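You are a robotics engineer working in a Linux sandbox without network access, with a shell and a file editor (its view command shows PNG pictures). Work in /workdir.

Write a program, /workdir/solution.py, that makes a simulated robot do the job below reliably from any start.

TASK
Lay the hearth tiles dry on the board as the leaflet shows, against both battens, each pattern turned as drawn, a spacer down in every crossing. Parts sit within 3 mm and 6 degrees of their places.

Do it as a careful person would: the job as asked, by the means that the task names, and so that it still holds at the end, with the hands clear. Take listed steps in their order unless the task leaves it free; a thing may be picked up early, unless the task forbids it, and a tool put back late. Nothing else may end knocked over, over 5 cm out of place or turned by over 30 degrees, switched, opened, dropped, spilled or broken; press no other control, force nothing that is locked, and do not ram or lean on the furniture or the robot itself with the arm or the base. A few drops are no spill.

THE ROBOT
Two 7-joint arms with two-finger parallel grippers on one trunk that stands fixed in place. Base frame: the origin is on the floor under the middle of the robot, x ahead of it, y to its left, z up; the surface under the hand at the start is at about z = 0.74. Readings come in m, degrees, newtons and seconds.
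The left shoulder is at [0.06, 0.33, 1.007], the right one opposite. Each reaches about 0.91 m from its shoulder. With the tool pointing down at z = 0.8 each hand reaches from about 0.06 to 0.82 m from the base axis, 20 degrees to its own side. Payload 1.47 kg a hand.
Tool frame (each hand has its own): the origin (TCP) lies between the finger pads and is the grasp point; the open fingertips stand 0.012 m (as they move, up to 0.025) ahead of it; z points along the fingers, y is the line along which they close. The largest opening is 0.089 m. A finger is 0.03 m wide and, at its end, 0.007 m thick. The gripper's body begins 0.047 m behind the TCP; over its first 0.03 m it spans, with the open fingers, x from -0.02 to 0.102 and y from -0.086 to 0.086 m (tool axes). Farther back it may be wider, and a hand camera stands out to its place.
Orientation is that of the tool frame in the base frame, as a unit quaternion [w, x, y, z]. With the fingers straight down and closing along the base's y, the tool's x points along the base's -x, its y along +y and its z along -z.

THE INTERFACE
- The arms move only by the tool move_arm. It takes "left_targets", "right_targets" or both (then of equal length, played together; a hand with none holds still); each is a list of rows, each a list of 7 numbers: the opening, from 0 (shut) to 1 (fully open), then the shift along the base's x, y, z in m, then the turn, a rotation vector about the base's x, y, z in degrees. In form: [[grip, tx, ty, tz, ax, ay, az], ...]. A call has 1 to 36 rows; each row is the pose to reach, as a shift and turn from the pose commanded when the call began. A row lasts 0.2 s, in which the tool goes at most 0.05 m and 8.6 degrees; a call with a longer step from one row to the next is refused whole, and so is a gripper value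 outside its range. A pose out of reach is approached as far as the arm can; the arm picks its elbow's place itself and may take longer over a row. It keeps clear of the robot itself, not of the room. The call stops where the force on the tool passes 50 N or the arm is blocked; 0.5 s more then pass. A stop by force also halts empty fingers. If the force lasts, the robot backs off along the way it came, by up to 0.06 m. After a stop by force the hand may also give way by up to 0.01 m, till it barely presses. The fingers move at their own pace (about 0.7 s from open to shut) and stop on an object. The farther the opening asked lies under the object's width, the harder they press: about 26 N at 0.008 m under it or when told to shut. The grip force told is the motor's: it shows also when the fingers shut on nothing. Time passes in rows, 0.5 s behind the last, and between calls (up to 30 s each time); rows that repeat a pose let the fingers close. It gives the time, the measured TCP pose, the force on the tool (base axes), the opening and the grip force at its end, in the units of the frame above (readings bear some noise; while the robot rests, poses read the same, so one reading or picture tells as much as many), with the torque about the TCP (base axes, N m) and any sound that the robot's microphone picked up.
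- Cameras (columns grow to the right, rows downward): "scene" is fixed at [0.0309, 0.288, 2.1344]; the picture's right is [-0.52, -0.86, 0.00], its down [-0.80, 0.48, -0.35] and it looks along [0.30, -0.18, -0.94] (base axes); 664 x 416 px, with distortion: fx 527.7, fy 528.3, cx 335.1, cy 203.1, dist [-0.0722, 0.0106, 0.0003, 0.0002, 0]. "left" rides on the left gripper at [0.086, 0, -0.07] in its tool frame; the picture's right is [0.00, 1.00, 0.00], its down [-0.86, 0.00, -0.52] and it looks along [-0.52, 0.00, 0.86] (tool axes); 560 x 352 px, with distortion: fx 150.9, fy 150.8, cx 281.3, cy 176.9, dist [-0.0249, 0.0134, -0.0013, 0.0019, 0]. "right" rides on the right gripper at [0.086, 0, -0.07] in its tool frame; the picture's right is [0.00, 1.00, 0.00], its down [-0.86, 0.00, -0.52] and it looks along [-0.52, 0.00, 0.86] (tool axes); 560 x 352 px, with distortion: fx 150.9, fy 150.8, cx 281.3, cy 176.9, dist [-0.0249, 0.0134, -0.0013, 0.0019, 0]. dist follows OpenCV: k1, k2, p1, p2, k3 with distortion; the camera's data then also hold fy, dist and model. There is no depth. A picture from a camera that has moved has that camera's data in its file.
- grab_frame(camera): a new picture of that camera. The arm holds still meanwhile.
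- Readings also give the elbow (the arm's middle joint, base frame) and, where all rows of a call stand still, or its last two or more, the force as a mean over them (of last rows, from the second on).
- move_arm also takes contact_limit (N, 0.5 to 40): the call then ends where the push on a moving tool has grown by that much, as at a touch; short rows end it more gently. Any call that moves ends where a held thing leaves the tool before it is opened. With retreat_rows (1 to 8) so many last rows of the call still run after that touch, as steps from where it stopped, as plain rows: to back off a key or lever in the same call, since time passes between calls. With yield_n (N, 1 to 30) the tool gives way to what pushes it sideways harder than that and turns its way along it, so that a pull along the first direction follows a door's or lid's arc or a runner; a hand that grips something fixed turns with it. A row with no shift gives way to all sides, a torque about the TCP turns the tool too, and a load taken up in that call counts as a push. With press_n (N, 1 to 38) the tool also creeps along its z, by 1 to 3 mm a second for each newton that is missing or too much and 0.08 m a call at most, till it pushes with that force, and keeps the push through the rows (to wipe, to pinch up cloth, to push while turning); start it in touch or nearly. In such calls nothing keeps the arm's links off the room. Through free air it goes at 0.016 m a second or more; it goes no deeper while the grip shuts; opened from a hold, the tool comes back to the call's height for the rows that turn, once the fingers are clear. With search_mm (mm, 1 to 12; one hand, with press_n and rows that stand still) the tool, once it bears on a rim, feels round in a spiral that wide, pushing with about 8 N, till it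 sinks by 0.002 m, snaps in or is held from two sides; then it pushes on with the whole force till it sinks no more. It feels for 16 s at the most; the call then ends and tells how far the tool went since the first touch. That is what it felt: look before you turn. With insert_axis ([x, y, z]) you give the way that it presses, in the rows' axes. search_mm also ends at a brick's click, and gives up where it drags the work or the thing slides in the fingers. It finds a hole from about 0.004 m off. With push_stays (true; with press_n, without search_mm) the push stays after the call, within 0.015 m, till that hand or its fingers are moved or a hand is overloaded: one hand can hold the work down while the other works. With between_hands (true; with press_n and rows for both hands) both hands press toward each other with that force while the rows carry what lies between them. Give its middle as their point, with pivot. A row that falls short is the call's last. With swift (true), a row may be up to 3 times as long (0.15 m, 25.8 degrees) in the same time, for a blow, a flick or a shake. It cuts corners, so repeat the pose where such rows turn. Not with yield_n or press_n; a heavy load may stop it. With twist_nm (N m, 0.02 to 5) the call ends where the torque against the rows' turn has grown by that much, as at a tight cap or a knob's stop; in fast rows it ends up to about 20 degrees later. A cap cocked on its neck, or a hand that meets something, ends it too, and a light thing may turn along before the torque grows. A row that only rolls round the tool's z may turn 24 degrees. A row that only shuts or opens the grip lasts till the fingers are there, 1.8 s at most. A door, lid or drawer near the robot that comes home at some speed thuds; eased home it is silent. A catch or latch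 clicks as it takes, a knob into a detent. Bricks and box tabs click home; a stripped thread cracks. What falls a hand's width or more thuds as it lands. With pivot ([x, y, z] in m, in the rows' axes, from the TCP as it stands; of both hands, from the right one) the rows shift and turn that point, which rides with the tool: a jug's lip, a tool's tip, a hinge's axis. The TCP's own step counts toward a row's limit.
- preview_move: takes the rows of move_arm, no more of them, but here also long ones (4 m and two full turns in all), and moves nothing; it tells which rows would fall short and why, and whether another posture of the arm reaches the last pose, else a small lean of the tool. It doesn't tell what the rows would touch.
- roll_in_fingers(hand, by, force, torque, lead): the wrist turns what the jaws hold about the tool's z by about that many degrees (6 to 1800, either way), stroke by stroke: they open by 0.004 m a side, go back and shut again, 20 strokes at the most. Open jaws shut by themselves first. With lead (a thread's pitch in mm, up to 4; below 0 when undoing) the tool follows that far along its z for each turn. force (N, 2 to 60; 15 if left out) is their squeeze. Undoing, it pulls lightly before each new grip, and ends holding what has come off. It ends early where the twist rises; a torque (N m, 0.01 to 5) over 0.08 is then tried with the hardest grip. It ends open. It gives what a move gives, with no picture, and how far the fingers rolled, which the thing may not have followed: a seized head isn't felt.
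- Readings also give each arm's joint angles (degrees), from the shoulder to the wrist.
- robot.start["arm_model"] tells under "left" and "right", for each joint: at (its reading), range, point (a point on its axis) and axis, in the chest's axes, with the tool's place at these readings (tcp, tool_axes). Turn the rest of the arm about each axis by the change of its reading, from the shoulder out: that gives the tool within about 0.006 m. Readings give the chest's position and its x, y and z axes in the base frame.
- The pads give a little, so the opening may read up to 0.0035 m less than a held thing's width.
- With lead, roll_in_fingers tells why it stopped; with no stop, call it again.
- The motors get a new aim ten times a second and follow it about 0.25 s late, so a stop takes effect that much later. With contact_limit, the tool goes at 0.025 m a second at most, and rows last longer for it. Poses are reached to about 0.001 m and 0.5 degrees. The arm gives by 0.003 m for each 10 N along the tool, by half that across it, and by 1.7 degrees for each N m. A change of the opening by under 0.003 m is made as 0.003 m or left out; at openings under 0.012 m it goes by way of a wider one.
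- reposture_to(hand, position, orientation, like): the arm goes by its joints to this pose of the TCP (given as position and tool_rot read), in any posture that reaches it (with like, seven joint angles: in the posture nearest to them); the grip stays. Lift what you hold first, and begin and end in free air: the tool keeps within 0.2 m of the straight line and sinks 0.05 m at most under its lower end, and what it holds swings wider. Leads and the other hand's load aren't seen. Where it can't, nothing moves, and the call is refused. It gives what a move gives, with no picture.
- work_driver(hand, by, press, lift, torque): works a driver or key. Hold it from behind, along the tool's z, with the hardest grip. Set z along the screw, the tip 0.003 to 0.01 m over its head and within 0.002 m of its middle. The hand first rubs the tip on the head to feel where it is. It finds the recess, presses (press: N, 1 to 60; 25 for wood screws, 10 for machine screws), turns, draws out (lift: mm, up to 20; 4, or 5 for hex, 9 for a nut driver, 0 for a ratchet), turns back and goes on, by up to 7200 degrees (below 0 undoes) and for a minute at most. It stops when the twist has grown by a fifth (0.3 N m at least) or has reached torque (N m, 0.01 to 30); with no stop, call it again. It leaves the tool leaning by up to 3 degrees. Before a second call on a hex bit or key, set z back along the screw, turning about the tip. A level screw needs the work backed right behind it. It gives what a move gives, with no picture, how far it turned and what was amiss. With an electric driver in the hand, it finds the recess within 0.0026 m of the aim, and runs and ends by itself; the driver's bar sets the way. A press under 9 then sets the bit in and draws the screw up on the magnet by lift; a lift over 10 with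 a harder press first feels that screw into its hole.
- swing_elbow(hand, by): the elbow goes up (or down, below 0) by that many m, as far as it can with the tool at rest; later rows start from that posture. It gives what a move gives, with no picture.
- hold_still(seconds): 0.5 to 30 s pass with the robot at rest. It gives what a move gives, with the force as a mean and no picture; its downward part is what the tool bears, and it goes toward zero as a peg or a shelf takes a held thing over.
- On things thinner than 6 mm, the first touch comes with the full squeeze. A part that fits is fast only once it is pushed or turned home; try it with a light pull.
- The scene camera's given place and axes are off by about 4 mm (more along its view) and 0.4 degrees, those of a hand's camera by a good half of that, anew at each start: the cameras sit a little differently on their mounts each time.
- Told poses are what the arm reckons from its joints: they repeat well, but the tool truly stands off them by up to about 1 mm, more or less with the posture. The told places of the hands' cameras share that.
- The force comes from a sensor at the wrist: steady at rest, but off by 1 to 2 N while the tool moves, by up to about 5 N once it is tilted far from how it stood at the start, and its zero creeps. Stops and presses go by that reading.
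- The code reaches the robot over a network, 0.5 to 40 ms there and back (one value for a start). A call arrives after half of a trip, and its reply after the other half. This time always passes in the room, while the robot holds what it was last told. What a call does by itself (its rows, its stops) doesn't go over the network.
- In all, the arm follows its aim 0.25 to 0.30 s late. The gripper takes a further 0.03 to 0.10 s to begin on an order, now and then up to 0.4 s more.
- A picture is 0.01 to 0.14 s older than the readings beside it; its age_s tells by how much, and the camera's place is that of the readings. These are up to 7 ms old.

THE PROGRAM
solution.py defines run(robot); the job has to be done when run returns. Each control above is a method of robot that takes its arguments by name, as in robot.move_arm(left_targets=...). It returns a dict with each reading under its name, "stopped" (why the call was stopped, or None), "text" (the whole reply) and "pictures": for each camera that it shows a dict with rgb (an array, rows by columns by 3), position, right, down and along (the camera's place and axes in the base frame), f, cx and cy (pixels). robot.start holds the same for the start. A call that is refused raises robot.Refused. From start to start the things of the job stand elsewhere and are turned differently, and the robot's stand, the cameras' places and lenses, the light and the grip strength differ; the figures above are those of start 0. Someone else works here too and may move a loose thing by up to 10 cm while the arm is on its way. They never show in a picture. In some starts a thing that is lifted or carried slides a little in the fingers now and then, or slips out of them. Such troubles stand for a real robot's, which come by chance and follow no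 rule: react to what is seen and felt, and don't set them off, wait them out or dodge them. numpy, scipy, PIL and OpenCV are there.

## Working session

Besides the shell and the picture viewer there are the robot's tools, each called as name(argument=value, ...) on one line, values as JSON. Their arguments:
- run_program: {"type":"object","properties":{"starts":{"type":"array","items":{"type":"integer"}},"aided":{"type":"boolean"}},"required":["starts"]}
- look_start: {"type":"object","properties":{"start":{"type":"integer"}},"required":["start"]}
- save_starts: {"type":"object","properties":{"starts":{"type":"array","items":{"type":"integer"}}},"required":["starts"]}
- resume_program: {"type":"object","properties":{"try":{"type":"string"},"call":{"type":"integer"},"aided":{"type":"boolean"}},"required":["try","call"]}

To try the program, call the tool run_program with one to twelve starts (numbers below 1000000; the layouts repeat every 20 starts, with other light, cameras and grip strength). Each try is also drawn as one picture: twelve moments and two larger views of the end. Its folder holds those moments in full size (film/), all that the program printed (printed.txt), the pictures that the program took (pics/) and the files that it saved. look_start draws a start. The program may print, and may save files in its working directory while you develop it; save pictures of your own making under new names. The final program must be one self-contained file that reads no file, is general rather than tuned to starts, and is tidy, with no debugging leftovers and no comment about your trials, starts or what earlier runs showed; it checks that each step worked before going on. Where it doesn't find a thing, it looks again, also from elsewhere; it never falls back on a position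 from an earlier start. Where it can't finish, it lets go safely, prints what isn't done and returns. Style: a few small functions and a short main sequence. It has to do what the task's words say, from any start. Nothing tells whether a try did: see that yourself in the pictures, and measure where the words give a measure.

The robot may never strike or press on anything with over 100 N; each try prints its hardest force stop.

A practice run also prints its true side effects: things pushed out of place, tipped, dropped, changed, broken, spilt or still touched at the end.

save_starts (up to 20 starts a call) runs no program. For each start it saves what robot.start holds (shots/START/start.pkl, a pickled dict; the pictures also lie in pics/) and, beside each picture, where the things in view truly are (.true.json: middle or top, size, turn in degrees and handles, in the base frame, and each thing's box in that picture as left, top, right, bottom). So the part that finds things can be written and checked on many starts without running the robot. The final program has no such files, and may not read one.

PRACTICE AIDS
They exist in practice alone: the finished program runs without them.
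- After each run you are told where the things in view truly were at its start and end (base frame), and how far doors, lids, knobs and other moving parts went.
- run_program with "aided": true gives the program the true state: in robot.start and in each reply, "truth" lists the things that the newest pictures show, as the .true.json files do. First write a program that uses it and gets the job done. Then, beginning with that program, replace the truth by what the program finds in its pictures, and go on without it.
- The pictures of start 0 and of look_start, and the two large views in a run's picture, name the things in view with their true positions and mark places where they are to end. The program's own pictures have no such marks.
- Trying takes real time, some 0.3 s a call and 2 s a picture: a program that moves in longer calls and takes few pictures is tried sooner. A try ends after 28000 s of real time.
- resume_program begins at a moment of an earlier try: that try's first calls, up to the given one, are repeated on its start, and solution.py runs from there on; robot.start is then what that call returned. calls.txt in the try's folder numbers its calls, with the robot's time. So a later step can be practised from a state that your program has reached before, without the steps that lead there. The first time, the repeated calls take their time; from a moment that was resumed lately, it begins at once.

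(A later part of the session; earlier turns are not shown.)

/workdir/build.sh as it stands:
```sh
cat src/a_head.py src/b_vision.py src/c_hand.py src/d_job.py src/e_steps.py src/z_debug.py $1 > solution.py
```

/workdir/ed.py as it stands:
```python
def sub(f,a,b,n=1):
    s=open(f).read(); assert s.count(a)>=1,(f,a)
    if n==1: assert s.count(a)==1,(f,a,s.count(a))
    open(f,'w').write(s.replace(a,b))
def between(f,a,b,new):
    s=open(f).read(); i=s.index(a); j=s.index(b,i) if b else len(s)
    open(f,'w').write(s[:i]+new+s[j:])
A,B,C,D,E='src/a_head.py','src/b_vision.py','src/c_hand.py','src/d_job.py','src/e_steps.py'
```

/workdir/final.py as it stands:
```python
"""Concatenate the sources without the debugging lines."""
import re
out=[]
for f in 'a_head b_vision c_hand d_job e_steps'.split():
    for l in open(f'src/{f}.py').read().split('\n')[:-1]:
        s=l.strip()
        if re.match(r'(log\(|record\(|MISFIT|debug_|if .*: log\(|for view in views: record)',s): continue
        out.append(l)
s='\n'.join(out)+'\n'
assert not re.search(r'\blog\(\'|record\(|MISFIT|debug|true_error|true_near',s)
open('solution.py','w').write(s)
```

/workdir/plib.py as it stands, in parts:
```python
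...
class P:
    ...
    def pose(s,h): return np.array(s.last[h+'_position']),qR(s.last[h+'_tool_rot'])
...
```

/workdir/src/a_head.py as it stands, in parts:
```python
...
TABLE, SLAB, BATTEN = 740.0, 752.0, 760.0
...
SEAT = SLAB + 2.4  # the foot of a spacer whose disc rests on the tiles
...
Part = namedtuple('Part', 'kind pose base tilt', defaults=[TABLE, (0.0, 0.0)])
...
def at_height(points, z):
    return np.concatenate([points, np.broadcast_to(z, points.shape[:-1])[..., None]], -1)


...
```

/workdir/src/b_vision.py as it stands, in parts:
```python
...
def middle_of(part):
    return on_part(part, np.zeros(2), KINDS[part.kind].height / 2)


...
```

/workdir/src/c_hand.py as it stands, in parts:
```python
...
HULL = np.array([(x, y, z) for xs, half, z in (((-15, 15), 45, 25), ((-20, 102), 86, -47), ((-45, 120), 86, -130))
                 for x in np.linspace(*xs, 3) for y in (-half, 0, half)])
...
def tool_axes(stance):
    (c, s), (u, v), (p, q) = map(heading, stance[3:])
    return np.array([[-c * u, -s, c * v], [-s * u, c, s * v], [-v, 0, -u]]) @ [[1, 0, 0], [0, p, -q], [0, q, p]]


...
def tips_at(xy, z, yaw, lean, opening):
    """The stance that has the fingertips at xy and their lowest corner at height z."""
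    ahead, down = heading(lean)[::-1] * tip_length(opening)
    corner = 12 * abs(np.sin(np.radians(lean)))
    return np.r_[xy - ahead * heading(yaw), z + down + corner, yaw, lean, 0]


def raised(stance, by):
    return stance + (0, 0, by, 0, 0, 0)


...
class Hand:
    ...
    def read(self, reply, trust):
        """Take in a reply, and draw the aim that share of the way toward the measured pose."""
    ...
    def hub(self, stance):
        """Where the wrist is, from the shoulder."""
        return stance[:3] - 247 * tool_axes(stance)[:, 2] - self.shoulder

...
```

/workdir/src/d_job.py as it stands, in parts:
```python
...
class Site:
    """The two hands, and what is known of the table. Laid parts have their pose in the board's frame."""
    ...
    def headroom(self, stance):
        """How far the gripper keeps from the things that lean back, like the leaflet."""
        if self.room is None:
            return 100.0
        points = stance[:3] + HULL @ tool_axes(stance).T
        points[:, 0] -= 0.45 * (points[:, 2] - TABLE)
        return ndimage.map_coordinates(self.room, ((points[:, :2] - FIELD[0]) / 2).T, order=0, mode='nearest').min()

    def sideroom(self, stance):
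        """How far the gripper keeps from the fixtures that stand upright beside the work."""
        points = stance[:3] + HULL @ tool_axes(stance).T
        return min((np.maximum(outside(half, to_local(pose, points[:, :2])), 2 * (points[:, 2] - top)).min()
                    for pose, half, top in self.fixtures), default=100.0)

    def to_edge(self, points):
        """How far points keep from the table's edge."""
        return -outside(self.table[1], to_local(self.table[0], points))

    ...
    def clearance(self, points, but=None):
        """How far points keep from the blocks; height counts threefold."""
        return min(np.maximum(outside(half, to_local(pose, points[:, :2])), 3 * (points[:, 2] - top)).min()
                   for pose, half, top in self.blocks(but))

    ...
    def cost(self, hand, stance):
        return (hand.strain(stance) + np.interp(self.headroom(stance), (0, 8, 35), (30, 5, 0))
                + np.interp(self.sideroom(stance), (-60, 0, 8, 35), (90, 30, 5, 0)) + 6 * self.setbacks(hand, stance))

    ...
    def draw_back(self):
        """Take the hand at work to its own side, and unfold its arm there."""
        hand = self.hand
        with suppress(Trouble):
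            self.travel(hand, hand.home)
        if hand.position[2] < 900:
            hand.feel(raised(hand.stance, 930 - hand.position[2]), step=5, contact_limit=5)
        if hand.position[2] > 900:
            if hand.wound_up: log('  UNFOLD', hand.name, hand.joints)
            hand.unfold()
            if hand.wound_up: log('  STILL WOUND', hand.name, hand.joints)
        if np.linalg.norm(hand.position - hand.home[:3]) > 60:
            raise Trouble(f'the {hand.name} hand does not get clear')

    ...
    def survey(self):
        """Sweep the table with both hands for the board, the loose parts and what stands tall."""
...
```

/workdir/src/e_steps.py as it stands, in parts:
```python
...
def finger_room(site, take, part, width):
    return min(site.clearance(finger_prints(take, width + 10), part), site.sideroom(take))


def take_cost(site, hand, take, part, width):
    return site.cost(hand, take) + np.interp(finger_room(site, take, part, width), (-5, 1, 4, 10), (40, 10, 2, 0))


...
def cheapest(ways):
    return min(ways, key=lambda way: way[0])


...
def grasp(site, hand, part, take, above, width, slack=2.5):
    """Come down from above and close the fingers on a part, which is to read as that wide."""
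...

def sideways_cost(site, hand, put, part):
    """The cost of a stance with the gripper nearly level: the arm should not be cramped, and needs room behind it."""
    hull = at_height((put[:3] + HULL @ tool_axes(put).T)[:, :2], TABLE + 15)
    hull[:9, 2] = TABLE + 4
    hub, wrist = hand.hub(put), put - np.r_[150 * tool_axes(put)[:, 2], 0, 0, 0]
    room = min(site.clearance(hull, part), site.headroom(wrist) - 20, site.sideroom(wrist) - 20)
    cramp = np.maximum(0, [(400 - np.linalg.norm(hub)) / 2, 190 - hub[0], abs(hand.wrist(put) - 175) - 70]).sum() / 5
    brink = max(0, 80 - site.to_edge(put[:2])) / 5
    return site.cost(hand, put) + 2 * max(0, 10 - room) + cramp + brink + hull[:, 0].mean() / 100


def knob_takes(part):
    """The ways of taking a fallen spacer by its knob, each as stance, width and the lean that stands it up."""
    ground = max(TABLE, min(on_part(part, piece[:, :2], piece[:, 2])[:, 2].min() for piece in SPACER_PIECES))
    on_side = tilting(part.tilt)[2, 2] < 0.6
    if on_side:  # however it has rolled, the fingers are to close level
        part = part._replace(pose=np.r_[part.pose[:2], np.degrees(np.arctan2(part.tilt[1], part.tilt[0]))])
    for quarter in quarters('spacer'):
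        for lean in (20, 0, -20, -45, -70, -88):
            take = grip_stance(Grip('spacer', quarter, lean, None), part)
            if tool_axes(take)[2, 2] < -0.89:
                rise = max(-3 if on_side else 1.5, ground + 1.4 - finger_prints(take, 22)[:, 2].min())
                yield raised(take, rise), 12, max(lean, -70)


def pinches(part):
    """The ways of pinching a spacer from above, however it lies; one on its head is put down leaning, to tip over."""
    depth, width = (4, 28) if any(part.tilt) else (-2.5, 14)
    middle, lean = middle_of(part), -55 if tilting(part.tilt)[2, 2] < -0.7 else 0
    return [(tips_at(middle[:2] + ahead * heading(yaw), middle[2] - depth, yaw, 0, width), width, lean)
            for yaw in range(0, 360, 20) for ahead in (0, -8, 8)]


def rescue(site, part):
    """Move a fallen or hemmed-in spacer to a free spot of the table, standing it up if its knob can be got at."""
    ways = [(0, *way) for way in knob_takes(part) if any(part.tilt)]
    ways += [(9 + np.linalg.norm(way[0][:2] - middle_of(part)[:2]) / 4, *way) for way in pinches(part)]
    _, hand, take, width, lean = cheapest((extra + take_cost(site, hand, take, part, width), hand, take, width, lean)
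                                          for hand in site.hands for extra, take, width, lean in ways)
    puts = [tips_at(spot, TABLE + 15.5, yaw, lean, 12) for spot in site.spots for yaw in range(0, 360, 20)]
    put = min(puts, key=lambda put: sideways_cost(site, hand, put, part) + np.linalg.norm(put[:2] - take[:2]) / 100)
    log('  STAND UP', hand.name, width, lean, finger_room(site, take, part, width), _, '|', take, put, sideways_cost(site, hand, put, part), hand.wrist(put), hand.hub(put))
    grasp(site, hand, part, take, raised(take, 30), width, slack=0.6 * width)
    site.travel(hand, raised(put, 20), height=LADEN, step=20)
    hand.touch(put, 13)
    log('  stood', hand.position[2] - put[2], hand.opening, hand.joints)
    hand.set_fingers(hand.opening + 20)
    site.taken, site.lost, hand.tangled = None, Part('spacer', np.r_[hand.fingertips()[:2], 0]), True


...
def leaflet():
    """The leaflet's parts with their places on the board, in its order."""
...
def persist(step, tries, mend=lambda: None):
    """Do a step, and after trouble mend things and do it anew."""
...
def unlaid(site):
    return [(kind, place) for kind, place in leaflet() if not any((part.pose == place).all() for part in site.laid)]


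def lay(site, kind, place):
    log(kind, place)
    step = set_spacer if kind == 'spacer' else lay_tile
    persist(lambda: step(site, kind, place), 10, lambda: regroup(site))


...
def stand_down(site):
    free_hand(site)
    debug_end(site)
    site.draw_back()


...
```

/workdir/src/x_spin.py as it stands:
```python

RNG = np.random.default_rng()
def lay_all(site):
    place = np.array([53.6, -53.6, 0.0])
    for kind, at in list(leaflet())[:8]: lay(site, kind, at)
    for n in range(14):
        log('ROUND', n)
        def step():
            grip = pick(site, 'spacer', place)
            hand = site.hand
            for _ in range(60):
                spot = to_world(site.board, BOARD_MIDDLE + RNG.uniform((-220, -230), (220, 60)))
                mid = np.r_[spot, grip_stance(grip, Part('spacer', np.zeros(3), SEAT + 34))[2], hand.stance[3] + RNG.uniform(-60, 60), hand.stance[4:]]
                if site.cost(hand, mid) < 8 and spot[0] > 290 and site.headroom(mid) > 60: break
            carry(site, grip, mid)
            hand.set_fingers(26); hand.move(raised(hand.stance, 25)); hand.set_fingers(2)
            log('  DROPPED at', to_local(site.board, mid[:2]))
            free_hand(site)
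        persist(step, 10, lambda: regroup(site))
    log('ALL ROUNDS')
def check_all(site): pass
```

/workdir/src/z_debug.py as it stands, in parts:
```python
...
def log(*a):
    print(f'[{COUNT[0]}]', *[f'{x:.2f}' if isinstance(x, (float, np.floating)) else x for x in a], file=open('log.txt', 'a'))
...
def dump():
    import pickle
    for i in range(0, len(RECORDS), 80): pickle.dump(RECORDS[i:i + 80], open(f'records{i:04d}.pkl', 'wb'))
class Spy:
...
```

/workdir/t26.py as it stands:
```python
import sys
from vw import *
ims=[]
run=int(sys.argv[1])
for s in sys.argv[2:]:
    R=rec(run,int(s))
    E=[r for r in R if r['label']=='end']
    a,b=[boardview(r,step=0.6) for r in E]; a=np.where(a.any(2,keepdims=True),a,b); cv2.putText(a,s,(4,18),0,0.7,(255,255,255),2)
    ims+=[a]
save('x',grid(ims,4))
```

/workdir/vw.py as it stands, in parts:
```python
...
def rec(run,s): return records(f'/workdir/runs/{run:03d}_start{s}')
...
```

run_program(starts=[85,92,87])

```text
start 85: the program ran to its end; ended at 906 s after 528 calls; force stops 0; side effects: none; picture: runs/064_start85/film.png
truly, at the start (base frame, m): tile layout board middle [0.486, -0.124, 0.75], turned -89.0 degrees; black and red corner tile middle [0.501, 0.237, 0.745], turned -178.0 degrees; plain red tile middle [0.324, 0.033, 0.745], turned -2.0 degrees; plain red tile middle [0.385, -0.38, 0.745], turned 70.0 degrees; black and red corner tile middle [0.372, -0.3, 0.745], turned 2.0 degrees; beige star tile middle [0.567, -0.402, 0.745], turned 19.0 degrees; blue half rosette tile middle [0.59, 0.064, 0.745], turned 43.0 degrees; blue half rosette tile middle [0.47, -0.302, 0.745], turned -2.0 degrees; beige star tile middle [0.378, 0.193, 0.745], turned -63.0 degrees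; black and red corner tile middle [0.478, 0.132, 0.745], turned 62.0 degrees; plain red tile middle [0.71, 0.124, 0.745], turned -1.0 degrees; plain red tile middle [0.474, -0.406, 0.745], turned 29.0 degrees; black and red corner tile middle [0.582, -0.315, 0.745], turned -97.0 degrees; green tile spacer middle [0.336, -0.062, 0.753], turned -99.0 degrees; green tile spacer middle [0.269, -0.125, 0.753], turned -116.0 degrees; green tile spacer middle [0.254, 0.037, 0.753], turned 5.0 degrees
truly, at the end (base frame, m): tile layout board middle [0.486, -0.124, 0.75], turned -89.0 degrees; black and red corner tile middle [0.501, 0.237, 0.745], turned -178.0 degrees; plain red tile middle [0.551, -0.096, 0.758], turned 1.0 degrees; plain red tile middle [0.385, -0.38, 0.745], turned 70.0 degrees; black and red corner tile middle [0.554, -0.206, 0.758], turned -179.0 degrees; beige star tile middle [0.497, -0.207, 0.758], turned 91.0 degrees; blue half rosette tile middle [0.497, -0.152, 0.758], turned 91.0 degrees; blue half rosette tile middle [0.495, -0.096, 0.758], turned -89.0 degrees; beige star tile middle [0.494, -0.042, 0.758], turned -89.0 degrees; black and red corner tile middle [0.55, -0.041, 0.758], turned -89.0 degrees; plain red tile middle [0.71, 0.124, 0.745], turned -1.0 degrees; plain red tile middle [0.552, -0.151, 0.758], turned 1.0 degrees; black and red corner tile middle [0.582, -0.315, 0.745], turned -97.0 degrees; green tile spacer middle [0.374, 0.188, 0.753], turned -30.0 degrees; green tile spacer middle [0.269, -0.125, 0.753], turned -116.0 degrees; green tile spacer middle [0.254, 0.037, 0.753], turned 5.0 degrees
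Stopped, as the left hand does not get clear. Not done: spacer, spacer, spacer, corner, red, red, corner, spacer, spacer, spacer, strip, strip, the last check.
The hands are not drawn back, as the left hand does not get clear.

start 92: the program ran to its end; ended at 2194 s after 1135 calls; force stops 0; side effects: none; picture: runs/064_start92/film.png
truly, at the start (base frame, m): tile layout board middle [0.527, -0.118, 0.75], turned -91.0 degrees; black and red corner tile middle [0.557, 0.248, 0.745], turned -44.0 degrees; plain red tile middle [0.384, 0.083, 0.745], turned -76.0 degrees; plain red tile middle [0.436, -0.418, 0.745], turned 75.0 degrees; black and red corner tile middle [0.429, -0.312, 0.745], turned -2.0 degrees; beige star tile middle [0.631, -0.414, 0.745], turned 122.0 degrees; blue half rosette tile middle [0.617, 0.06, 0.745], turned -82.0 degrees; blue half rosette tile middle [0.528, -0.314, 0.745], turned -5.0 degrees; beige star tile middle [0.379, 0.175, 0.745], turned -83.0 degrees; black and red corner tile middle [0.498, 0.092, 0.745], turned -7.0 degrees; plain red tile middle [0.648, 0.195, 0.745], turned 5.0 degrees; plain red tile middle [0.531, -0.419, 0.745], turned -61.0 degrees; black and red corner tile middle [0.61, -0.299, 0.745], turned -9.0 degrees; green tile spacer middle [0.309, 0.055, 0.753], turned -54.0 degrees; green tile spacer middle [0.336, 0.008, 0.753], turned -133.0 degrees; green tile spacer middle [0.321, -0.135, 0.753], turned -8.0 degrees
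truly, at the end (base frame, m): tile layout board middle [0.527, -0.118, 0.75], turned -91.0 degrees; black and red corner tile middle [0.485, -0.036, 0.758], turned -2.0 degrees; plain red tile middle [0.482, -0.091, 0.758], turned -92.0 degrees; plain red tile middle [0.592, -0.149, 0.758], turned 178.0 degrees; black and red corner tile middle [0.591, -0.204, 0.758], turned 179.0 degrees; beige star tile middle [0.535, -0.202, 0.758], turned 178.0 degrees; blue half rosette tile middle [0.536, -0.147, 0.758], turned 88.0 degrees; blue half rosette tile middle [0.538, -0.092, 0.758], turned -92.0 degrees; beige star tile middle [0.54, -0.037, 0.758], turned -91.0 degrees; black and red corner tile middle [0.595, -0.039, 0.758], turned -91.0 degrees; plain red tile middle [0.481, -0.145, 0.758], turned -2.0 degrees; plain red tile middle [0.594, -0.094, 0.758], turned -1.0 degrees; black and red corner tile middle [0.48, -0.201, 0.758], turned 88.0 degrees; green tile spacer middle [0.508, -0.173, 0.768], turned -91.0 degrees; green tile spacer middle [0.511, -0.064, 0.768], turned 178.0 degrees; green tile spacer middle [0.564, -0.176, 0.768], turned -2.0 degrees

start 87: the program ran to its end; ended at 2261 s after 1187 calls; force stops 0; side effects: none; picture: runs/064_start87/film.png
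truly, at the start (base frame, m): tile layout board middle [0.549, -0.113, 0.75], turned -91.0 degrees; black and red corner tile middle [0.525, 0.246, 0.745], turned 40.0 degrees; plain red tile middle [0.407, 0.085, 0.745], turned -13.0 degrees; plain red tile middle [0.468, -0.397, 0.745], turned -107.0 degrees; black and red corner tile middle [0.406, -0.315, 0.745], turned 0.0 degrees; beige star tile middle [0.635, -0.413, 0.745], turned -25.0 degrees; blue half rosette tile middle [0.636, 0.08, 0.745], turned 145.0 degrees; blue half rosette tile middle [0.505, -0.299, 0.745], turned 43.0 degrees; beige star tile middle [0.423, 0.183, 0.745], turned -40.0 degrees; black and red corner tile middle [0.556, 0.132, 0.745], turned -90.0 degrees; plain red tile middle [0.665, 0.234, 0.745], turned -18.0 degrees; plain red tile middle [0.55, -0.422, 0.745], turned 73.0 degrees; black and red corner tile middle [0.601, -0.3, 0.745], turned -63.0 degrees; green tile spacer middle [0.39, -0.054, 0.753], turned -112.0 degrees; green tile spacer middle [0.335, -0.004, 0.753], turned -70.0 degrees; green tile spacer middle [0.305, -0.078, 0.753], turned -93.0 degrees
truly, at the end (base frame, m): tile layout board middle [0.554, -0.115, 0.75], turned -92.0 degrees; black and red corner tile middle [0.506, -0.197, 0.758], turned 88.0 degrees; plain red tile middle [0.511, -0.086, 0.758], turned -3.0 degrees; plain red tile middle [0.621, -0.09, 0.758], turned -2.0 degrees; black and red corner tile middle [0.512, -0.032, 0.758], turned -2.0 degrees; beige star tile middle [0.562, -0.199, 0.758], turned -2.0 degrees; blue half rosette tile middle [0.564, -0.144, 0.758], turned 88.0 degrees; blue half rosette tile middle [0.565, -0.088, 0.758], turned -92.0 degrees; beige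 star tile middle [0.567, -0.033, 0.758], turned -92.0 degrees; black and red corner tile middle [0.623, -0.035, 0.758], turned -92.0 degrees; plain red tile middle [0.508, -0.141, 0.758], turned -92.0 degrees; plain red tile middle [0.619, -0.145, 0.758], turned 178.0 degrees; black and red corner tile middle [0.617, -0.2, 0.758], turned 178.0 degrees; green tile spacer middle [0.594, -0.062, 0.768], turned 88.0 degrees; green tile spacer middle [0.539, -0.06, 0.768], turned -93.0 degrees; green tile spacer middle [0.536, -0.115, 0.768], turned -93.0 degrees
```

```bash
cd /workdir; for d in runs/064_*; do echo == $d; grep -v "CHECK\|LAID\|SEATED\|insert\|survey\|gauge\|  board \|choice\|crossing\|residuals\|find_board\|UNFOLD\|DROPPED\|  table\|lies\|TROUBLE dropped" $d/log.txt | grep -v "^\[[0-9]*\] [a-z]* \[" | cut -c1-110 | sed 's/  */ /g; s/ |.*//; s/stood \([^ ]* [^ ]*\) .*/stood \1/'; done; python t26.py 64 85 92 87
```

```text
== runs/064_start85
[115] down 2.70 52.00
[153] BOARD not seen 40
[394] down 3.70 52.50
[412] inspect spacer [333.93 -64.02 80.13] 2.02 0.50
[414] inspect spacer [334.05 -63.39 78.6 ] 0.64 0.50
[416] inspect spacer [333.77 -64.29 80.36] 0.95 0.50
[435] STAND UP right 28 0 19.18 9.00
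[442] stood -11.10 30.40
[451] STAND UP left 12 -70 4.20 5.95
[459] stood 2.20 12.00
[461] SHORT left [ 9.6 -67.27 -45.53] [-132.2, 44.2, 155.4, 180.2, -102.2, 42.2, 118.5]
[463] SHORT left [ 0.9 0.5 -45.4] [-176.5, 43.6, 159.0, 181.3, -96.7, -3.0, 71.9]
[465] SHORT left [ 24.7 -153. -104. ] [-173.3, 44.5, 155.9, 181.0, -99.0, -0.9, 73.5]
[467] SHORT left [ 1. -0.3 -43. ] [-173.5, 44.3, 156.4, 180.9, -98.4, -1.0, 73.3]
[469] SHORT left [ 26.7 -153.8 -101.4] [-175.7, 44.1, 158.8, 181.1, -95.8, -2.6, 71.4]
[471] SHORT left [ 1. 0. -40.6] [-176.1, 43.9, 159.6, 181.0, -94.9, -3.0, 71.0]
[473] SHORT left [ 28. -153.7 -98.9] [-174.9, 44.6, 158.0, 181.0, -95.9, -2.1, 71.4]
[475] SHORT left [ 1. -0.4 -37.9] [-174.8, 44.5, 158.2, 180.8, -95.5, -2.1, 71.3]
[477] SHORT left [ 30.5 -154. -96.4] [-175.8, 44.3, 159.4, 180.8, -93.9, -2.9, 70.1]
[479] SHORT left [ 0. -0.1 -35.4] [-175.8, 44.8, 159.3, 181.4, -91.3, -2.8, 67.4]
[481] SHORT left [ 31.9 -154.3 -94.1] [-175.5, 45.3, 159.1, 181.8, -88.6, -2.4, 64.8]
[483] SHORT left [ 0.1 0. -32.4] [-175.9, 45.5, 159.3, 181.7, -89.9, -2.8, 65.9]
[485] SHORT left [ 33.4 -153.3 -91.3] [-175.9, 44.7, 158.6, 181.1, -91.2, -3.5, 66.2]
[487] SHORT left [ 0.6 -1.4 -30.6] [-175.4, 44.7, 158.8, 180.8, -91.2, -3.1, 66.8]
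[488] TROUBLE the spacer part is not to be seen where it was
[489] SHORT left [ 34.1 -154.7 -90.7] [-175.4, 44.6, 158.8, 180.8, -91.2, -3.2, 66.8]
[491] SHORT left [ 0. 0. -30.7] [-175.4, 44.6, 158.8, 180.8, -91.2, -3.2, 66.8]
[492] TROUBLE the left hand does not get clear
[493] SHORT left [ 34.1 -154.7 -90.7] [-175.4, 44.6, 158.8, 180.8, -91.2, -3.2, 66.8]
[495] SHORT left [ 0. 0. -30.7] [-175.4, 44.6, 158.8, 180.8, -91.2, -3.2, 66.8]
[496] TROUBLE the left hand does not get clear
[497] SHORT left [ 34.1 -154.7 -90.7] [-175.4, 44.6, 158.8, 180.8, -91.2, -3.2, 66.8]
[499] SHORT left [ 0. 0. -30.7] [-175.4, 44.6, 158.8, 180.8, -91.2, -3.2, 66.8]
[500] TROUBLE the left hand does not get clear
[501] SHORT left [ 34.1 -154.7 -90.7] [-175.4, 44.6, 158.8, 180.8, -91.2, -3.2, 66.8]
[503] SHORT left [ 0. 0. -30.7] [-175.4, 44.6, 158.8, 180.8, -91.2, -3.2, 66.8]
[504] TROUBLE the left hand does not get clear
[505] SHORT left [ 34.1 -154.7 -90.7] [-175.4, 44.6, 158.8, 180.8, -91.2, -3.2, 66.8]
[507] SHORT left [ 0. 0. -30.7] [-175.4, 44.6, 158.8, 180.8, -91.2, -3.2, 66.8]
[508] TROUBLE the left hand does not get clear
[509] SHORT left [ 34.1 -154.7 -90.7] [-175.4, 44.6, 158.8, 180.8, -91.2, -3.2, 66.8]
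[511] SHORT left [ 0. 0. -30.7] [-175.4, 44.6, 158.8, 180.8, -91.2, -3.2, 66.8]
[512] TROUBLE the left hand does not get clear
[513] SHORT left [ 34.1 -154.7 -90.7] [-175.4, 44.6, 158.8, 180.8, -91.2, -3.2, 66.8]
[515] SHORT left [ 0. 0. -30.7] [-175.4, 44.6, 158.8, 180.8, -91.2, -3.2, 66.8]
[516] TROUBLE the left hand does not get clear
[517] SHORT left [ 34.1 -154.7 -90.7] [-175.4, 44.6, 158.8, 180.8, -91.2, -3.2, 66.8]
[519] SHORT left [ 0. 0. -30.7] [-175.4, 44.6, 158.8, 180.8, -91.2, -3.2, 66.8]
[520] TROUBLE the left hand does not get clear
[521] SHORT left [ 34.1 -154.7 -90.7] [-175.4, 44.6, 158.8, 180.8, -91.2, -3.2, 66.8]
[523] SHORT left [ 0. 0. -30.7] [-175.4, 44.6, 158.8, 180.8, -91.2, -3.2, 66.8]
[524] TROUBLE the left hand does not get clear
[525] SHORT left [ 34.1 -154.7 -90.7] [-175.4, 44.6, 158.8, 180.8, -91.2, -3.2, 66.8]
[527] SHORT left [ 0. 0. -30.7] [-175.4, 44.6, 158.8, 180.8, -91.2, -3.2, 66.8]
[528] TROUBLE the left hand does not get clear
== runs/064_start87
[156] down 2.20 52.10
[392] STOP stopped in row 10 (right hand): the held thing left the tool; the commanded pose is now the measure
[392] TROUBLE a part slipped from the right hand
[437] STOP stopped in row 3 (right hand): the held thing left the tool; the commanded pose is now the measured
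[444] STAND UP right 12 20 60.88 0.32
[451] stood 1.13 11.90
[465] grip 1.70
[466] TROUBLE the spacer part is not in the grip
[547] STAND UP right 28 0 13.50 9.00
[553] stood -12.40 23.10
[562] STAND UP right 12 -70 4.20 5.56
[568] stood 3.30 11.90
[618] down -0.50 52.10
[744] down -0.40 52.10
[765] DRAG right corner [ 0.78 -1.41] [-0.11 0.19]
[820] STAND UP right 28 0 17.08 9.00
[826] stood -11.50 23.10
[835] STAND UP left 12 -70 4.20 6.16
[842] STOP stopped in row 30 (left hand): the arm was blocked (forearm on something outside); the commanded po
[842] stood 7.30 11.90
[1004] grip 8.90
[1005] TROUBLE the strip part is not in the grip
[1024] TROUBLE the fingers met something beside the strip part
[1040] grip 7.30
[1041] TROUBLE the strip part is not in the grip
[1065] grip 7.60
[1066] TROUBLE the strip part is not in the grip
[1084] ROLL [346. 208. 768.89 220. 0. 0. ] -3.75 11.81
[1099] BOARD not seen 49
[1101] BOARD not seen 37
[1146] DRAG right blue [ 2. -1.] [-0.18 -0. ]
[1155] DRAG right star [ 2. -0.4] [-0.1 0.08]
== runs/064_start92
[280] down 2.70 51.90
[304] DRAG left star [ 1.39 -0.2 ] [-0.21 -0.01]
[313] grip 42.00
[314] TROUBLE the blue part is not in the grip
[423] BOARD not seen 40
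[465] STAND UP right 28 0 6.15 10.28
[471] stood -10.50 30.70
[480] STAND UP left 12 -70 4.20 6.69
[487] stood 1.30 11.90
[577] STAND UP right 12 -70 5.53 5.03
[583] stood 2.60 11.90
[692] DRAG left corner [2. 0.6] [-0.19 -0.12]
[758] STOP stopped in row 11 (left hand): the held thing left the tool; the commanded pose is now the measured
[758] TROUBLE a part slipped from the left hand
[782] down 3.31 51.90
[921] STAND UP right 28 0 11.50 9.00
[927] stood -11.00 20.90
[936] STAND UP left 12 -70 7.05 3.10
[944] stood 0.20 16.80
[997] down 2.31 18.00
[1006] push right 0 0 0 from 1.94 -0.33 1.00 STOPPED
[1041] ROLL [ 436. -416. 768.89 160. 0. 0. ] -3.10 6.81
[1057] ROLL [ 436. -416. 768.89 160. 0. 0. ] -3.10 -0.69Traceback (most recent call last):
  File "/workdir/t26.py", line 8, in <module>
    a,b=[boardview(r,step=0.6) for r in E]; a=np.where(a.any(2,keepdims=True),a,b); cv2.putText(a,s,(4,18),0,0.7,(255,255,255),2)
    ^^^
ValueError: not enough values to unpack (expected 2, got 0)
```

```bash
cd /workdir; awk -F'[][]' '$2>=450 && $2<=467' runs/064*85/log.txt | cut -c1-260; echo; awk -F'[][]' '$2>=834 && $2<=852' runs/064*87/log.txt | cut -c1-300; echo; grep -h "forearm\|hand on something\|arm was blocked" runs/0[4-6]*/log.txt | cut -c1-140 | sort | uniq -c | sort -rn | head -20; python t26.py 64 92 87
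```

```text
[451]   lies [(0.08, [325.0, 32.0, 749.0], 341, 108)] []
[451]   choice right 65.30 [318.11   6.41 740.4  167.12   4.15 108.15] -54.48
[451]   STAND UP left 12 -70 4.20 5.95 | [319.12  10.36 769.99  75.76  20.1   -0.  ] [366.02 173.25 775.5  240.   -70.     0.  ] 28.50 267.12 [ 189.97 -357.76 -147.02]
[459]   stood 2.20 12.00 [-54.3, -61.0, 119.7, 136.2, -6.1, 52.9, 126.0]
[461]   SHORT left [  9.6  -67.27 -45.53] [-132.2, 44.2, 155.4, 180.2, -102.2, 42.2, 118.5]
[463]   SHORT left [  0.9   0.5 -45.4] [-176.5, 43.6, 159.0, 181.3, -96.7, -3.0, 71.9]
[465]   SHORT left [  24.7 -153.  -104. ] [-173.3, 44.5, 155.9, 181.0, -99.0, -0.9, 73.5]
[467]   SHORT left [  1.   -0.3 -43. ] [-173.5, 44.3, 156.4, 180.9, -98.4, -1.0, 73.3]

[835]   lies [(0.1, [407.0, 86.0, 749.0], 1, 109)] []
[835]   choice right 64.83 [406.31  59.24 739.6  177.62  -2.37 109.13] -54.39
[835]   STAND UP left 12 -70 4.20 6.16 | [406.41  62.81 770.08  88.44  21.11  -0.  ] [641.48 225.8  775.5  200.   -70.     0.  ] 20.05 210.16 [ 363.38 -183.58 -147.02]
[842] STOP stopped in row 30 (left hand): the arm was blocked (forearm on something outside); the commanded pose is now the measured one
[842]   stood 7.30 11.90 [8.9, 62.3, 24.1, 110.8, 44.6, -78.6, -21.2]
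[844]   UNFOLD left [-55.7, -9.0, 33.2, 121.2, -174.9, -66.3, 34.9]
[852]   lies [(0.09, [658.0, 224.0, 752.0], 114, 1)] []
[852]   choice left 5.71 [657.86 223.43 780.05 113.72  -0.    -0.  ] 45.31

      1 [842] STOP stopped in row 30 (left hand): the arm was blocked (forearm on something outside); the commanded pose is now the measured one
      1 [679] STOP stopped in row 18 (left hand): the arm was blocked (hand on something outside); the commanded pose is now the measured one
      1 [657] STOP stopped in row 2 (left hand): the arm was blocked; the commanded pose is now the measured one
      1 [647] STOP stopped in row 17 (right hand): the arm was blocked; the commanded pose is now the measured one
      1 [438] STOP stopped in row 1 (left hand): the arm was blocked; the commanded pose is now the measured one
```

```bash
cd /workdir && cat > t50.py <<'EOF'
import re,glob
rows=[]
for f in sorted(glob.glob('runs/0[3-9]*/log.txt')):
    L=open(f).read().split('\n')
    for i,l in enumerate(L):
        if 'STAND UP' in l:
            br=re.findall(r'\[([^\]]*)\]',l)
            try:
                take,put=[list(map(float,b.split())) for b in br[1:3]]; hub=list(map(float,br[-1].split()))
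            except Exception: continue
            if len(put)<6 or put[4]>-50: continue
            wrist=float(l.split(']')[-2].split('[')[0].split()[-1])
            nxt=[]
            for m in L[i+1:i+8]:
                if 'lies' in m or 'STAND' in m: break
                nxt.append(m)
            st=[m for m in nxt if 'stood' in m]
            if not st: continue
            j=re.findall(r'\[([^\]]*)\]',st[0])[-1]
            flags=''.join(c for c,k in (('S','SHORT'),('B','blocked'),('F','forearm'),('H','hand on'),('W','STILL')) if any(k in m for m in nxt))
            print(f[5:16],l.split()[3][0],'put',[round(v) for v in put[:2]],round(put[3]),round(put[4]),'wr',round(wrist),'hub',[round(v) for v in hub[:2]],'J',[round(float(v)) for v in j.split(',')],st[0].split()[2],flags)
EOF
python t50.py | sed 's/, /,/g' | awk '$NF ~ /[SBFHW]/' ; python t50.py | wc -l
```

```text
053_start90 r put [238,-70] 180 -70 wr 11 hub [238,-70] J [157,34,-56,157,-66,44,167] 2.10 S
059_start84 l put [442,265] 240 -70 wr 250 hub [266,-266] J [57,57,-9,115,117,-66,-11] 6.50 SBH
059_start85 l put [456,-389] 140 -70 wr 201 hub [218,-569] J [72,71,-8,72,32,-25,-14] 7.20 S
059_start88 l put [701,306] 160 -70 wr 162 hub [423,56] J [6,61,-19,110,-29,-69,20] 1.60 B
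062_start89 l put [378,416] 280 -70 wr 265 hub [358,-142] J [5,30,15,134,-60,85,168] 4.70 S
063_start84 r put [562,-313] 240 -70 wr 122 hub [386,-184] J [-93,87,66,132,-18,18,-93] 2.80 W
064_start85 l put [366,173] 240 -70 wr 267 hub [190,-358] J [-54,-61,120,136,-6,53,126] 2.20 S
064_start87 l put [641,226] 200 -70 wr 210 hub [363,-184] J [9,62,24,111,45,-79,-21] 7.30 BF
71
```

```bash
cd /workdir && python t50.py | sed 's/, /,/g; s/_start/s/' | awk '{k=$2" "$4" "$5" "$6" "$8; if(!(k in seen) || $NF ~ /[SBFHW]/){seen[k]=1; print}}' | sort -k8 -n | cut -c1-130
```

```text
053s90 r put [238,-70] 180 -70 wr 11 hub [238,-70] J [157,34,-56,157,-66,44,167] 2.10 S
055s90 r put [290,-313] 300 -70 wr 64 hub [346,-184] J [-13,30,-14,133,35,88,-175] 2.60 
056s90 r put [378,-282] 280 -70 wr 89 hub [358,-180] J [4,34,-29,131,60,93,-172] 2.30 
058s88 l put [432,467] 120 -70 wr 100 hub [256,338] J [-64,62,12,101,-127,-70,21] 1.60 
062s85 r put [466,-323] 260 -55 wr 101 hub [371,-192] J [-103,86,70,135,-44,46,-79] -12.06 
062s85 r put [466,-326] 260 -70 wr 101 hub [366,-224] J [-14,35,-17,126,71,85,-163] 1.20 
062s86 r put [434,-178] 280 -70 wr 102 hub [414,-76] J [-4,32,-4,128,68,79,-162] 1.90 
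062s89 l put [434,297] 100 -55 wr 105 hub [339,166] J [-26,21,5,140,66,59,-157] -12.76 
058s93 r put [382,-162] 280 -70 wr 108 hub [362,-60] J [-34,60,22,116,-131,-58,18] 1.80 
059s85 r put [554,-423] 240 -70 wr 109 hub [378,-294] J [-46,69,8,83,-115,-72,31] 1.30 
058s90 r put [444,-395] 240 -70 wr 110 hub [268,-266] J [54,-95,-116,140,-40,41,-85] 2.00 
059s93 r put [462,-260] 260 -70 wr 110 hub [362,-158] J [-6,31,-15,132,78,81,-164] 2.40 
057s90 r put [474,-252] 260 -70 wr 111 hub [374,-150] J [3,33,-23,131,82,84,-163] 2.40 
058s93 l put [254,53] 60 -70 wr 115 hub [310,-76] J [145,-72,-133,122,-160,-39,41] 2.90 
061s93 r put [546,-188] 260 -70 wr 116 hub [446,-86] J [-24,38,17,121,77,62,-154] 3.40 
059s84 r put [472,-355] 240 -70 wr 117 hub [296,-226] J [97,-75,-133,111,-153,-40,43] 0.90 
061s93 r put [546,-185] 260 -55 wr 117 hub [451,-54] J [13,32,-15,123,84,62,-148] -13.06 
064s92 r put [516,-335] 240 -70 wr 119 hub [340,-206] J [-31,31,4,132,85,68,-161] 2.60 
064s87 r put [492,-319] 240 -70 wr 121 hub [316,-190] J [-40,28,14,137,84,64,-163] 3.30 
063s84 r put [562,-313] 240 -70 wr 122 hub [386,-184] J [-93,87,66,132,-18,18,-93] 2.80 W
063s84 r put [562,-313] 240 -70 wr 122 hub [386,-184] J [-97,97,66,130,-41,23,-76] 3.30 
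062s89 r put [476,-128] 260 -70 wr 126 hub [376,-26] J [66,63,-66,138,124,115,-150] 2.60 
062s86 l put [528,246] 120 -55 wr 130 hub [366,91] J [16,25,-24,136,102,58,-153] -13.26 
059s88 r put [584,-107] 240 -70 wr 143 hub [408,22] J [-18,38,27,124,114,45,-167] 1.30 
059s84 l put [634,167] 140 -70 wr 156 hub [396,-13] J [-2,34,8,124,138,50,-168] 2.00 
059s88 l put [701,306] 160 -70 wr 162 hub [423,56] J [6,61,-19,110,-29,-69,20] 1.60 B
059s88 l put [486,-75] 120 -70 wr 164 hub [310,-204] J [-30,102,73,133,3,-47,-104] 3.60 
064s92 l put [598,77] 140 -70 wr 165 hub [360,-103] J [15,33,4,127,154,50,-173] 1.30 
062s86 l put [599,264] 160 -70 wr 167 hub [321,14] J [1,27,-1,138,158,57,-174] 2.50 
059s85 l put [456,-389] 140 -70 wr 201 hub [218,-569] J [72,71,-8,72,32,-25,-14] 7.20 S
064s87 l put [641,226] 200 -70 wr 210 hub [363,-184] J [9,62,24,111,45,-79,-21] 7.30 BF
064s92 l put [625,188] 200 -70 wr 214 hub [347,-222] J [11,36,17,124,-127,64,156] 0.20 
056s90 l put [590,251] 220 -70 wr 229 hub [352,-229] J [26,34,3,125,-104,65,158] 0.70 
062s86 l put [511,-180] 200 -70 wr 248 hub [233,-590] J [97,75,-50,77,-29,49,116] 3.50 
059s84 l put [442,265] 240 -70 wr 250 hub [266,-266] J [57,57,-9,115,117,-66,-11] 6.50 SBH
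062s89 l put [378,416] 280 -70 wr 265 hub [358,-142] J [5,30,15,134,-60,85,168] 4.70 S
059s85 l put [366,173] 240 -70 wr 267 hub [190,-358] J [21,40,41,129,-69,100,173] 1.50 
064s85 l put [366,173] 240 -70 wr 267 hub [190,-358] J [-54,-61,120,136,-6,53,126] 2.20 S
058s93 l put [432,376] 280 -70 wr 273 hub [412,-182] J [79,58,-56,126,-12,60,130] 6.20 
```

View /workdir/view/x.png

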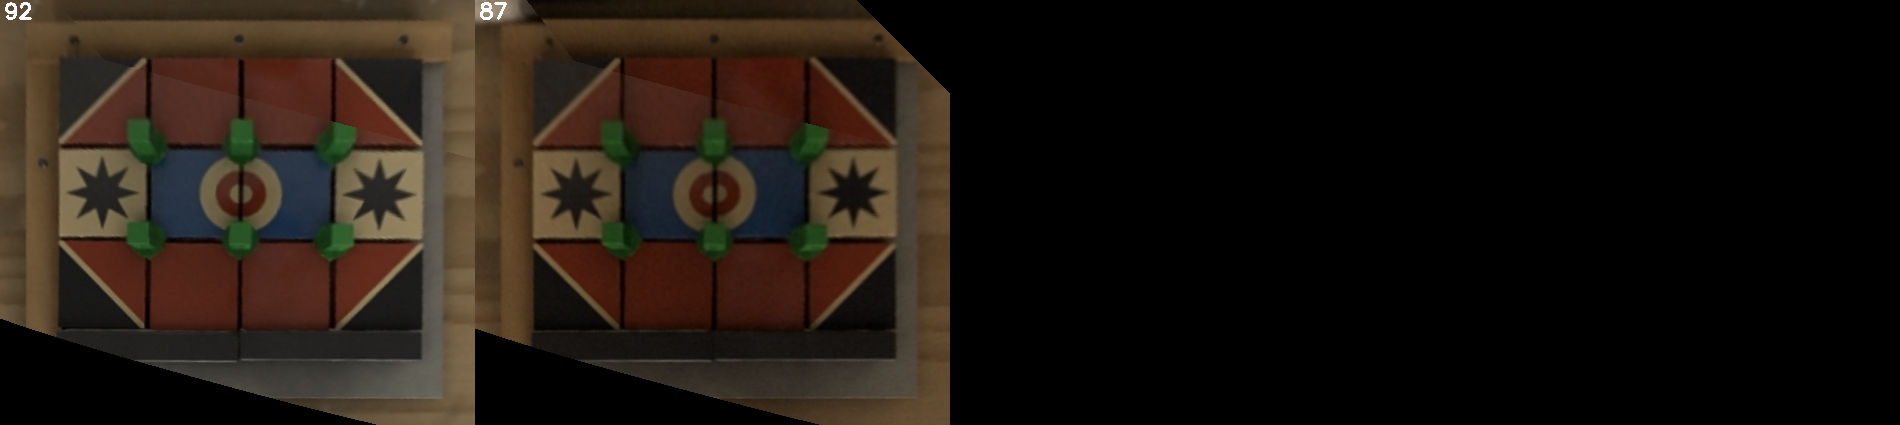

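```bash
cd /workdir && cat > /tmp/e6.py <<'EOF'
from ed import *
between(E,'def sideways_cost(','def knob_takes(','''def sideways_cost(site, hand, put, part):
    """The cost of a stance at any lean: the arm should not be cramped, and needs room behind the gripper."""
    hull = at_height((put[:3] + HULL @ tool_axes(put).T)[:, :2], TABLE + 15)
    hull[:9, 2] = TABLE + 4
    hub, wrist = hand.hub(put), put - np.r_[150 * tool_axes(put)[:, 2], 0, 0, 0]
    room = min(site.clearance(hull, part), site.headroom(wrist) - 20, site.sideroom(wrist) - 20)
    cramp = np.maximum(0, [(400 - np.linalg.norm(hub)) / 2, 190 - hub[0], abs(hand.wrist(put) - 135) - 40]).sum() / 5
    brink = max(0, 80 - site.to_edge(put[:2])) / 5
    return site.cost(hand, put) - abs(put[4]) / 5 + 2 * max(0, 10 - room) + cramp + brink + hull[:, 0].mean() / 100


def free_spot(site, hand, part, lean):
    """(cost, stance) for putting a spacer down at that lean where another part has lain."""
    puts = [tips_at(spot, TABLE + 15.5, yaw, lean, 12) for spot in site.spots for yaw in range(0, 360, 20)]
    return cheapest((sideways_cost(site, hand, put, part) + np.linalg.norm(put[:2] - part.pose[:2]) / 150, put)
                    for put in puts)


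''')
between(E,'def rescue(','    grasp(site, hand, part, take, raised(take, 30)','''def rescue(site, part, attempt):
    """Move a fallen or hemmed-in spacer to a free spot of the table, standing it up if its knob can be got at."""
    ways = [(0, *way) for way in knob_takes(part) if any(part.tilt)]
    ways += [(12 + 6 * attempt + np.linalg.norm(way[0][:2] - middle_of(part)[:2]) / 4, *way) for way in pinches(part)]
    puts = {(hand, lean): free_spot(site, hand, part, lean) for hand in site.hands for lean in {way[3] for way in ways}}
    _, hand, take, width, lean = cheapest(
        (extra + take_cost(site, hand, take, part, width) + puts[hand, lean][0], hand, take, width, lean)
        for hand in site.hands for extra, take, width, lean in ways)
    put = puts[hand, lean][1]
    log('  STAND UP', hand.name, width, lean, finger_room(site, take, part, width), _, '|', take, put, sideways_cost(site, hand, put, part), hand.wrist(put), hand.hub(put))
''')
sub(E,'            rescue(site, part)\n','            rescue(site, part, attempt)\n')
sub(D,'        if hand.position[2] > 900:\n','        if hand.position[2] > 850:\n')
EOF
PYTHONPATH=. python /tmp/e6.py; python final.py; python lint.py
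cat > mkres.py <<'EOF'
"""python mkres.py RUN START CALL NLAID x y [hand]: a hook that resumes with a lost spacer near x, y."""
import sys
from vw import *
run,start,call,n,x,y=map(int,sys.argv[1:7]); hand=int(sys.argv[7]) if len(sys.argv)>7 else 0
r=[q for q in rec(run,start) if q['call']<=call][-1]; H=r['hands']
open('src/x_res2.py','w').write(f'''

def run(robot):
    try:
        site = Site(Spy(robot))
        for hand, (mount, rise) in zip(site.hands, {[(H[k][0].round(4).tolist(), round(float(H[k][1]),2)) for k in ('right','left')]}):
            hand.mount, hand.rise = np.array(mount), rise
            hand.read(robot.start, 1)
        site.spots = [np.array(p) for p in {np.array(r['vacant']).tolist()}]
        site.laid = [Part(kind, place, SEAT if kind == 'spacer' else SLAB) for kind, place in list(leaflet())[:{n}]]
        site.hand = site.hands[{hand}]; site.hand.tangled = True
        persist(site.draw_back, 3); log('DRAWN BACK', site.hand.joints)
        site.survey()
        site.loose = [p for p in site.loose if np.linalg.norm(p.pose[:2] - ({x}, {y})) > 25]
        site.lost = Part('spacer', np.array([{x}., {y}, 0]))
        try:
            for kind, place in list(leaflet())[{n}:{n}+1]: lay(site, kind, place)
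        except Trouble as trouble:
            print('Stopped', trouble, unlaid(site))
        persist(lambda: stand_down(site), 3)
    finally:
        dump()
''')
EOF
python mkres.py 64 85 460 8 374 188 1; sh build.sh src/x_res2.py
```

```text
(no output)
```

resume_program(try="064_start85", call=460)

```text
start 85: the program ran to its end; ended at 954 s after 50 calls; force stops 0; side effects: none; picture: runs/065_start85/film.png
truly, at the start (base frame, m): tile layout board middle [0.486, -0.124, 0.75], turned -89.0 degrees; black and red corner tile middle [0.501, 0.237, 0.745], turned -178.0 degrees; plain red tile middle [0.324, 0.033, 0.745], turned -2.0 degrees; plain red tile middle [0.385, -0.38, 0.745], turned 70.0 degrees; black and red corner tile middle [0.372, -0.3, 0.745], turned 2.0 degrees; beige star tile middle [0.567, -0.402, 0.745], turned 19.0 degrees; blue half rosette tile middle [0.59, 0.064, 0.745], turned 43.0 degrees; blue half rosette tile middle [0.47, -0.302, 0.745], turned -2.0 degrees; beige star tile middle [0.378, 0.193, 0.745], turned -63.0 degrees; black and red corner tile middle [0.478, 0.132, 0.745], turned 62.0 degrees; plain red tile middle [0.71, 0.124, 0.745], turned -1.0 degrees; plain red tile middle [0.474, -0.406, 0.745], turned 29.0 degrees; black and red corner tile middle [0.582, -0.315, 0.745], turned -97.0 degrees; green tile spacer middle [0.336, -0.062, 0.753], turned -99.0 degrees; green tile spacer middle [0.269, -0.125, 0.753], turned -116.0 degrees; green tile spacer middle [0.254, 0.037, 0.753], turned 5.0 degrees
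truly, at the end (base frame, m): tile layout board middle [0.486, -0.124, 0.75], turned -89.0 degrees; black and red corner tile middle [0.501, 0.237, 0.745], turned -178.0 degrees; plain red tile middle [0.551, -0.096, 0.758], turned 1.0 degrees; plain red tile middle [0.385, -0.38, 0.745], turned 70.0 degrees; black and red corner tile middle [0.554, -0.206, 0.758], turned -179.0 degrees; beige star tile middle [0.497, -0.207, 0.758], turned 91.0 degrees; blue half rosette tile middle [0.497, -0.152, 0.758], turned 91.0 degrees; blue half rosette tile middle [0.495, -0.096, 0.758], turned -89.0 degrees; beige star tile middle [0.494, -0.042, 0.758], turned -89.0 degrees; black and red corner tile middle [0.55, -0.04, 0.758], turned -89.0 degrees; plain red tile middle [0.71, 0.124, 0.745], turned -1.0 degrees; plain red tile middle [0.552, -0.151, 0.758], turned 1.0 degrees; black and red corner tile middle [0.582, -0.315, 0.745], turned -97.0 degrees; green tile spacer middle [0.523, -0.068, 0.768], turned -89.0 degrees; green tile spacer middle [0.269, -0.125, 0.753], turned -116.0 degrees; green tile spacer middle [0.254, 0.037, 0.753], turned 5.0 degrees
```

```bash
cd /workdir && cut -c1-200 runs/065_start85/log.txt | head -30
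```

```text
[1]   SHORT left [  9.73 -67.82 -46.53] [-130.4, 43.5, 155.1, 179.9, -101.6, 43.7, 120.0]
[3]   SHORT left [  1.1  -0.6 -45.2] [-175.6, 43.6, 158.4, 181.0, -98.3, -2.6, 73.6]
[4]   UNFOLD left [-176.4, 43.4, 159.4, 180.9, -97.2, -3.2, 72.9]
[5] DRAWN BACK [10.0, -42.1, -22.7, 145.9, -15.5, 74.5, -123.1]
[19]   find_board [0.27, 0.44, 0.8, 0.68]
[19]   table (array([552.69, 126.59,  89.74]), array([590.95, 339.22])) [87.11] 42.94
[19] survey [574.18 -14.6  271.01] {'corner': 2, 'red': 2, 'star': 0, 'blue': 0, 'strip': 2, 'spacer': 6} [(array([-68., 462.]), array([188., 308.]))]
[19] spacer [ 53.6 -53.6   0. ]
[25]   lies [(0.11, [373.0, 188.0, 752.0], 61, 4)] []
[25]   choice left 4.19 [ 372.26  187.92  780.02 -118.94   -0.     -0.  ] 27.20
[34]   crossing [-0.6   0.01] 0.06
[38]   insert 0 (0, 0) -0.40
[44]   SEATED [ 0.98 -1.02] 0.00 0.51 -0.40
[49]   UNFOLD left [-123.9, 70.1, 132.6, 142.0, -44.4, 97.2, -91.3]
```

```bash
cd /workdir && grep -c "def free_spot" src/e_steps.py && sed -i 's/and spot\[0\] > 290 and/and site.to_edge(spot) > 80 and/' src/x_spin.py && sh build.sh src/x_spin.py
```

```text
1
```

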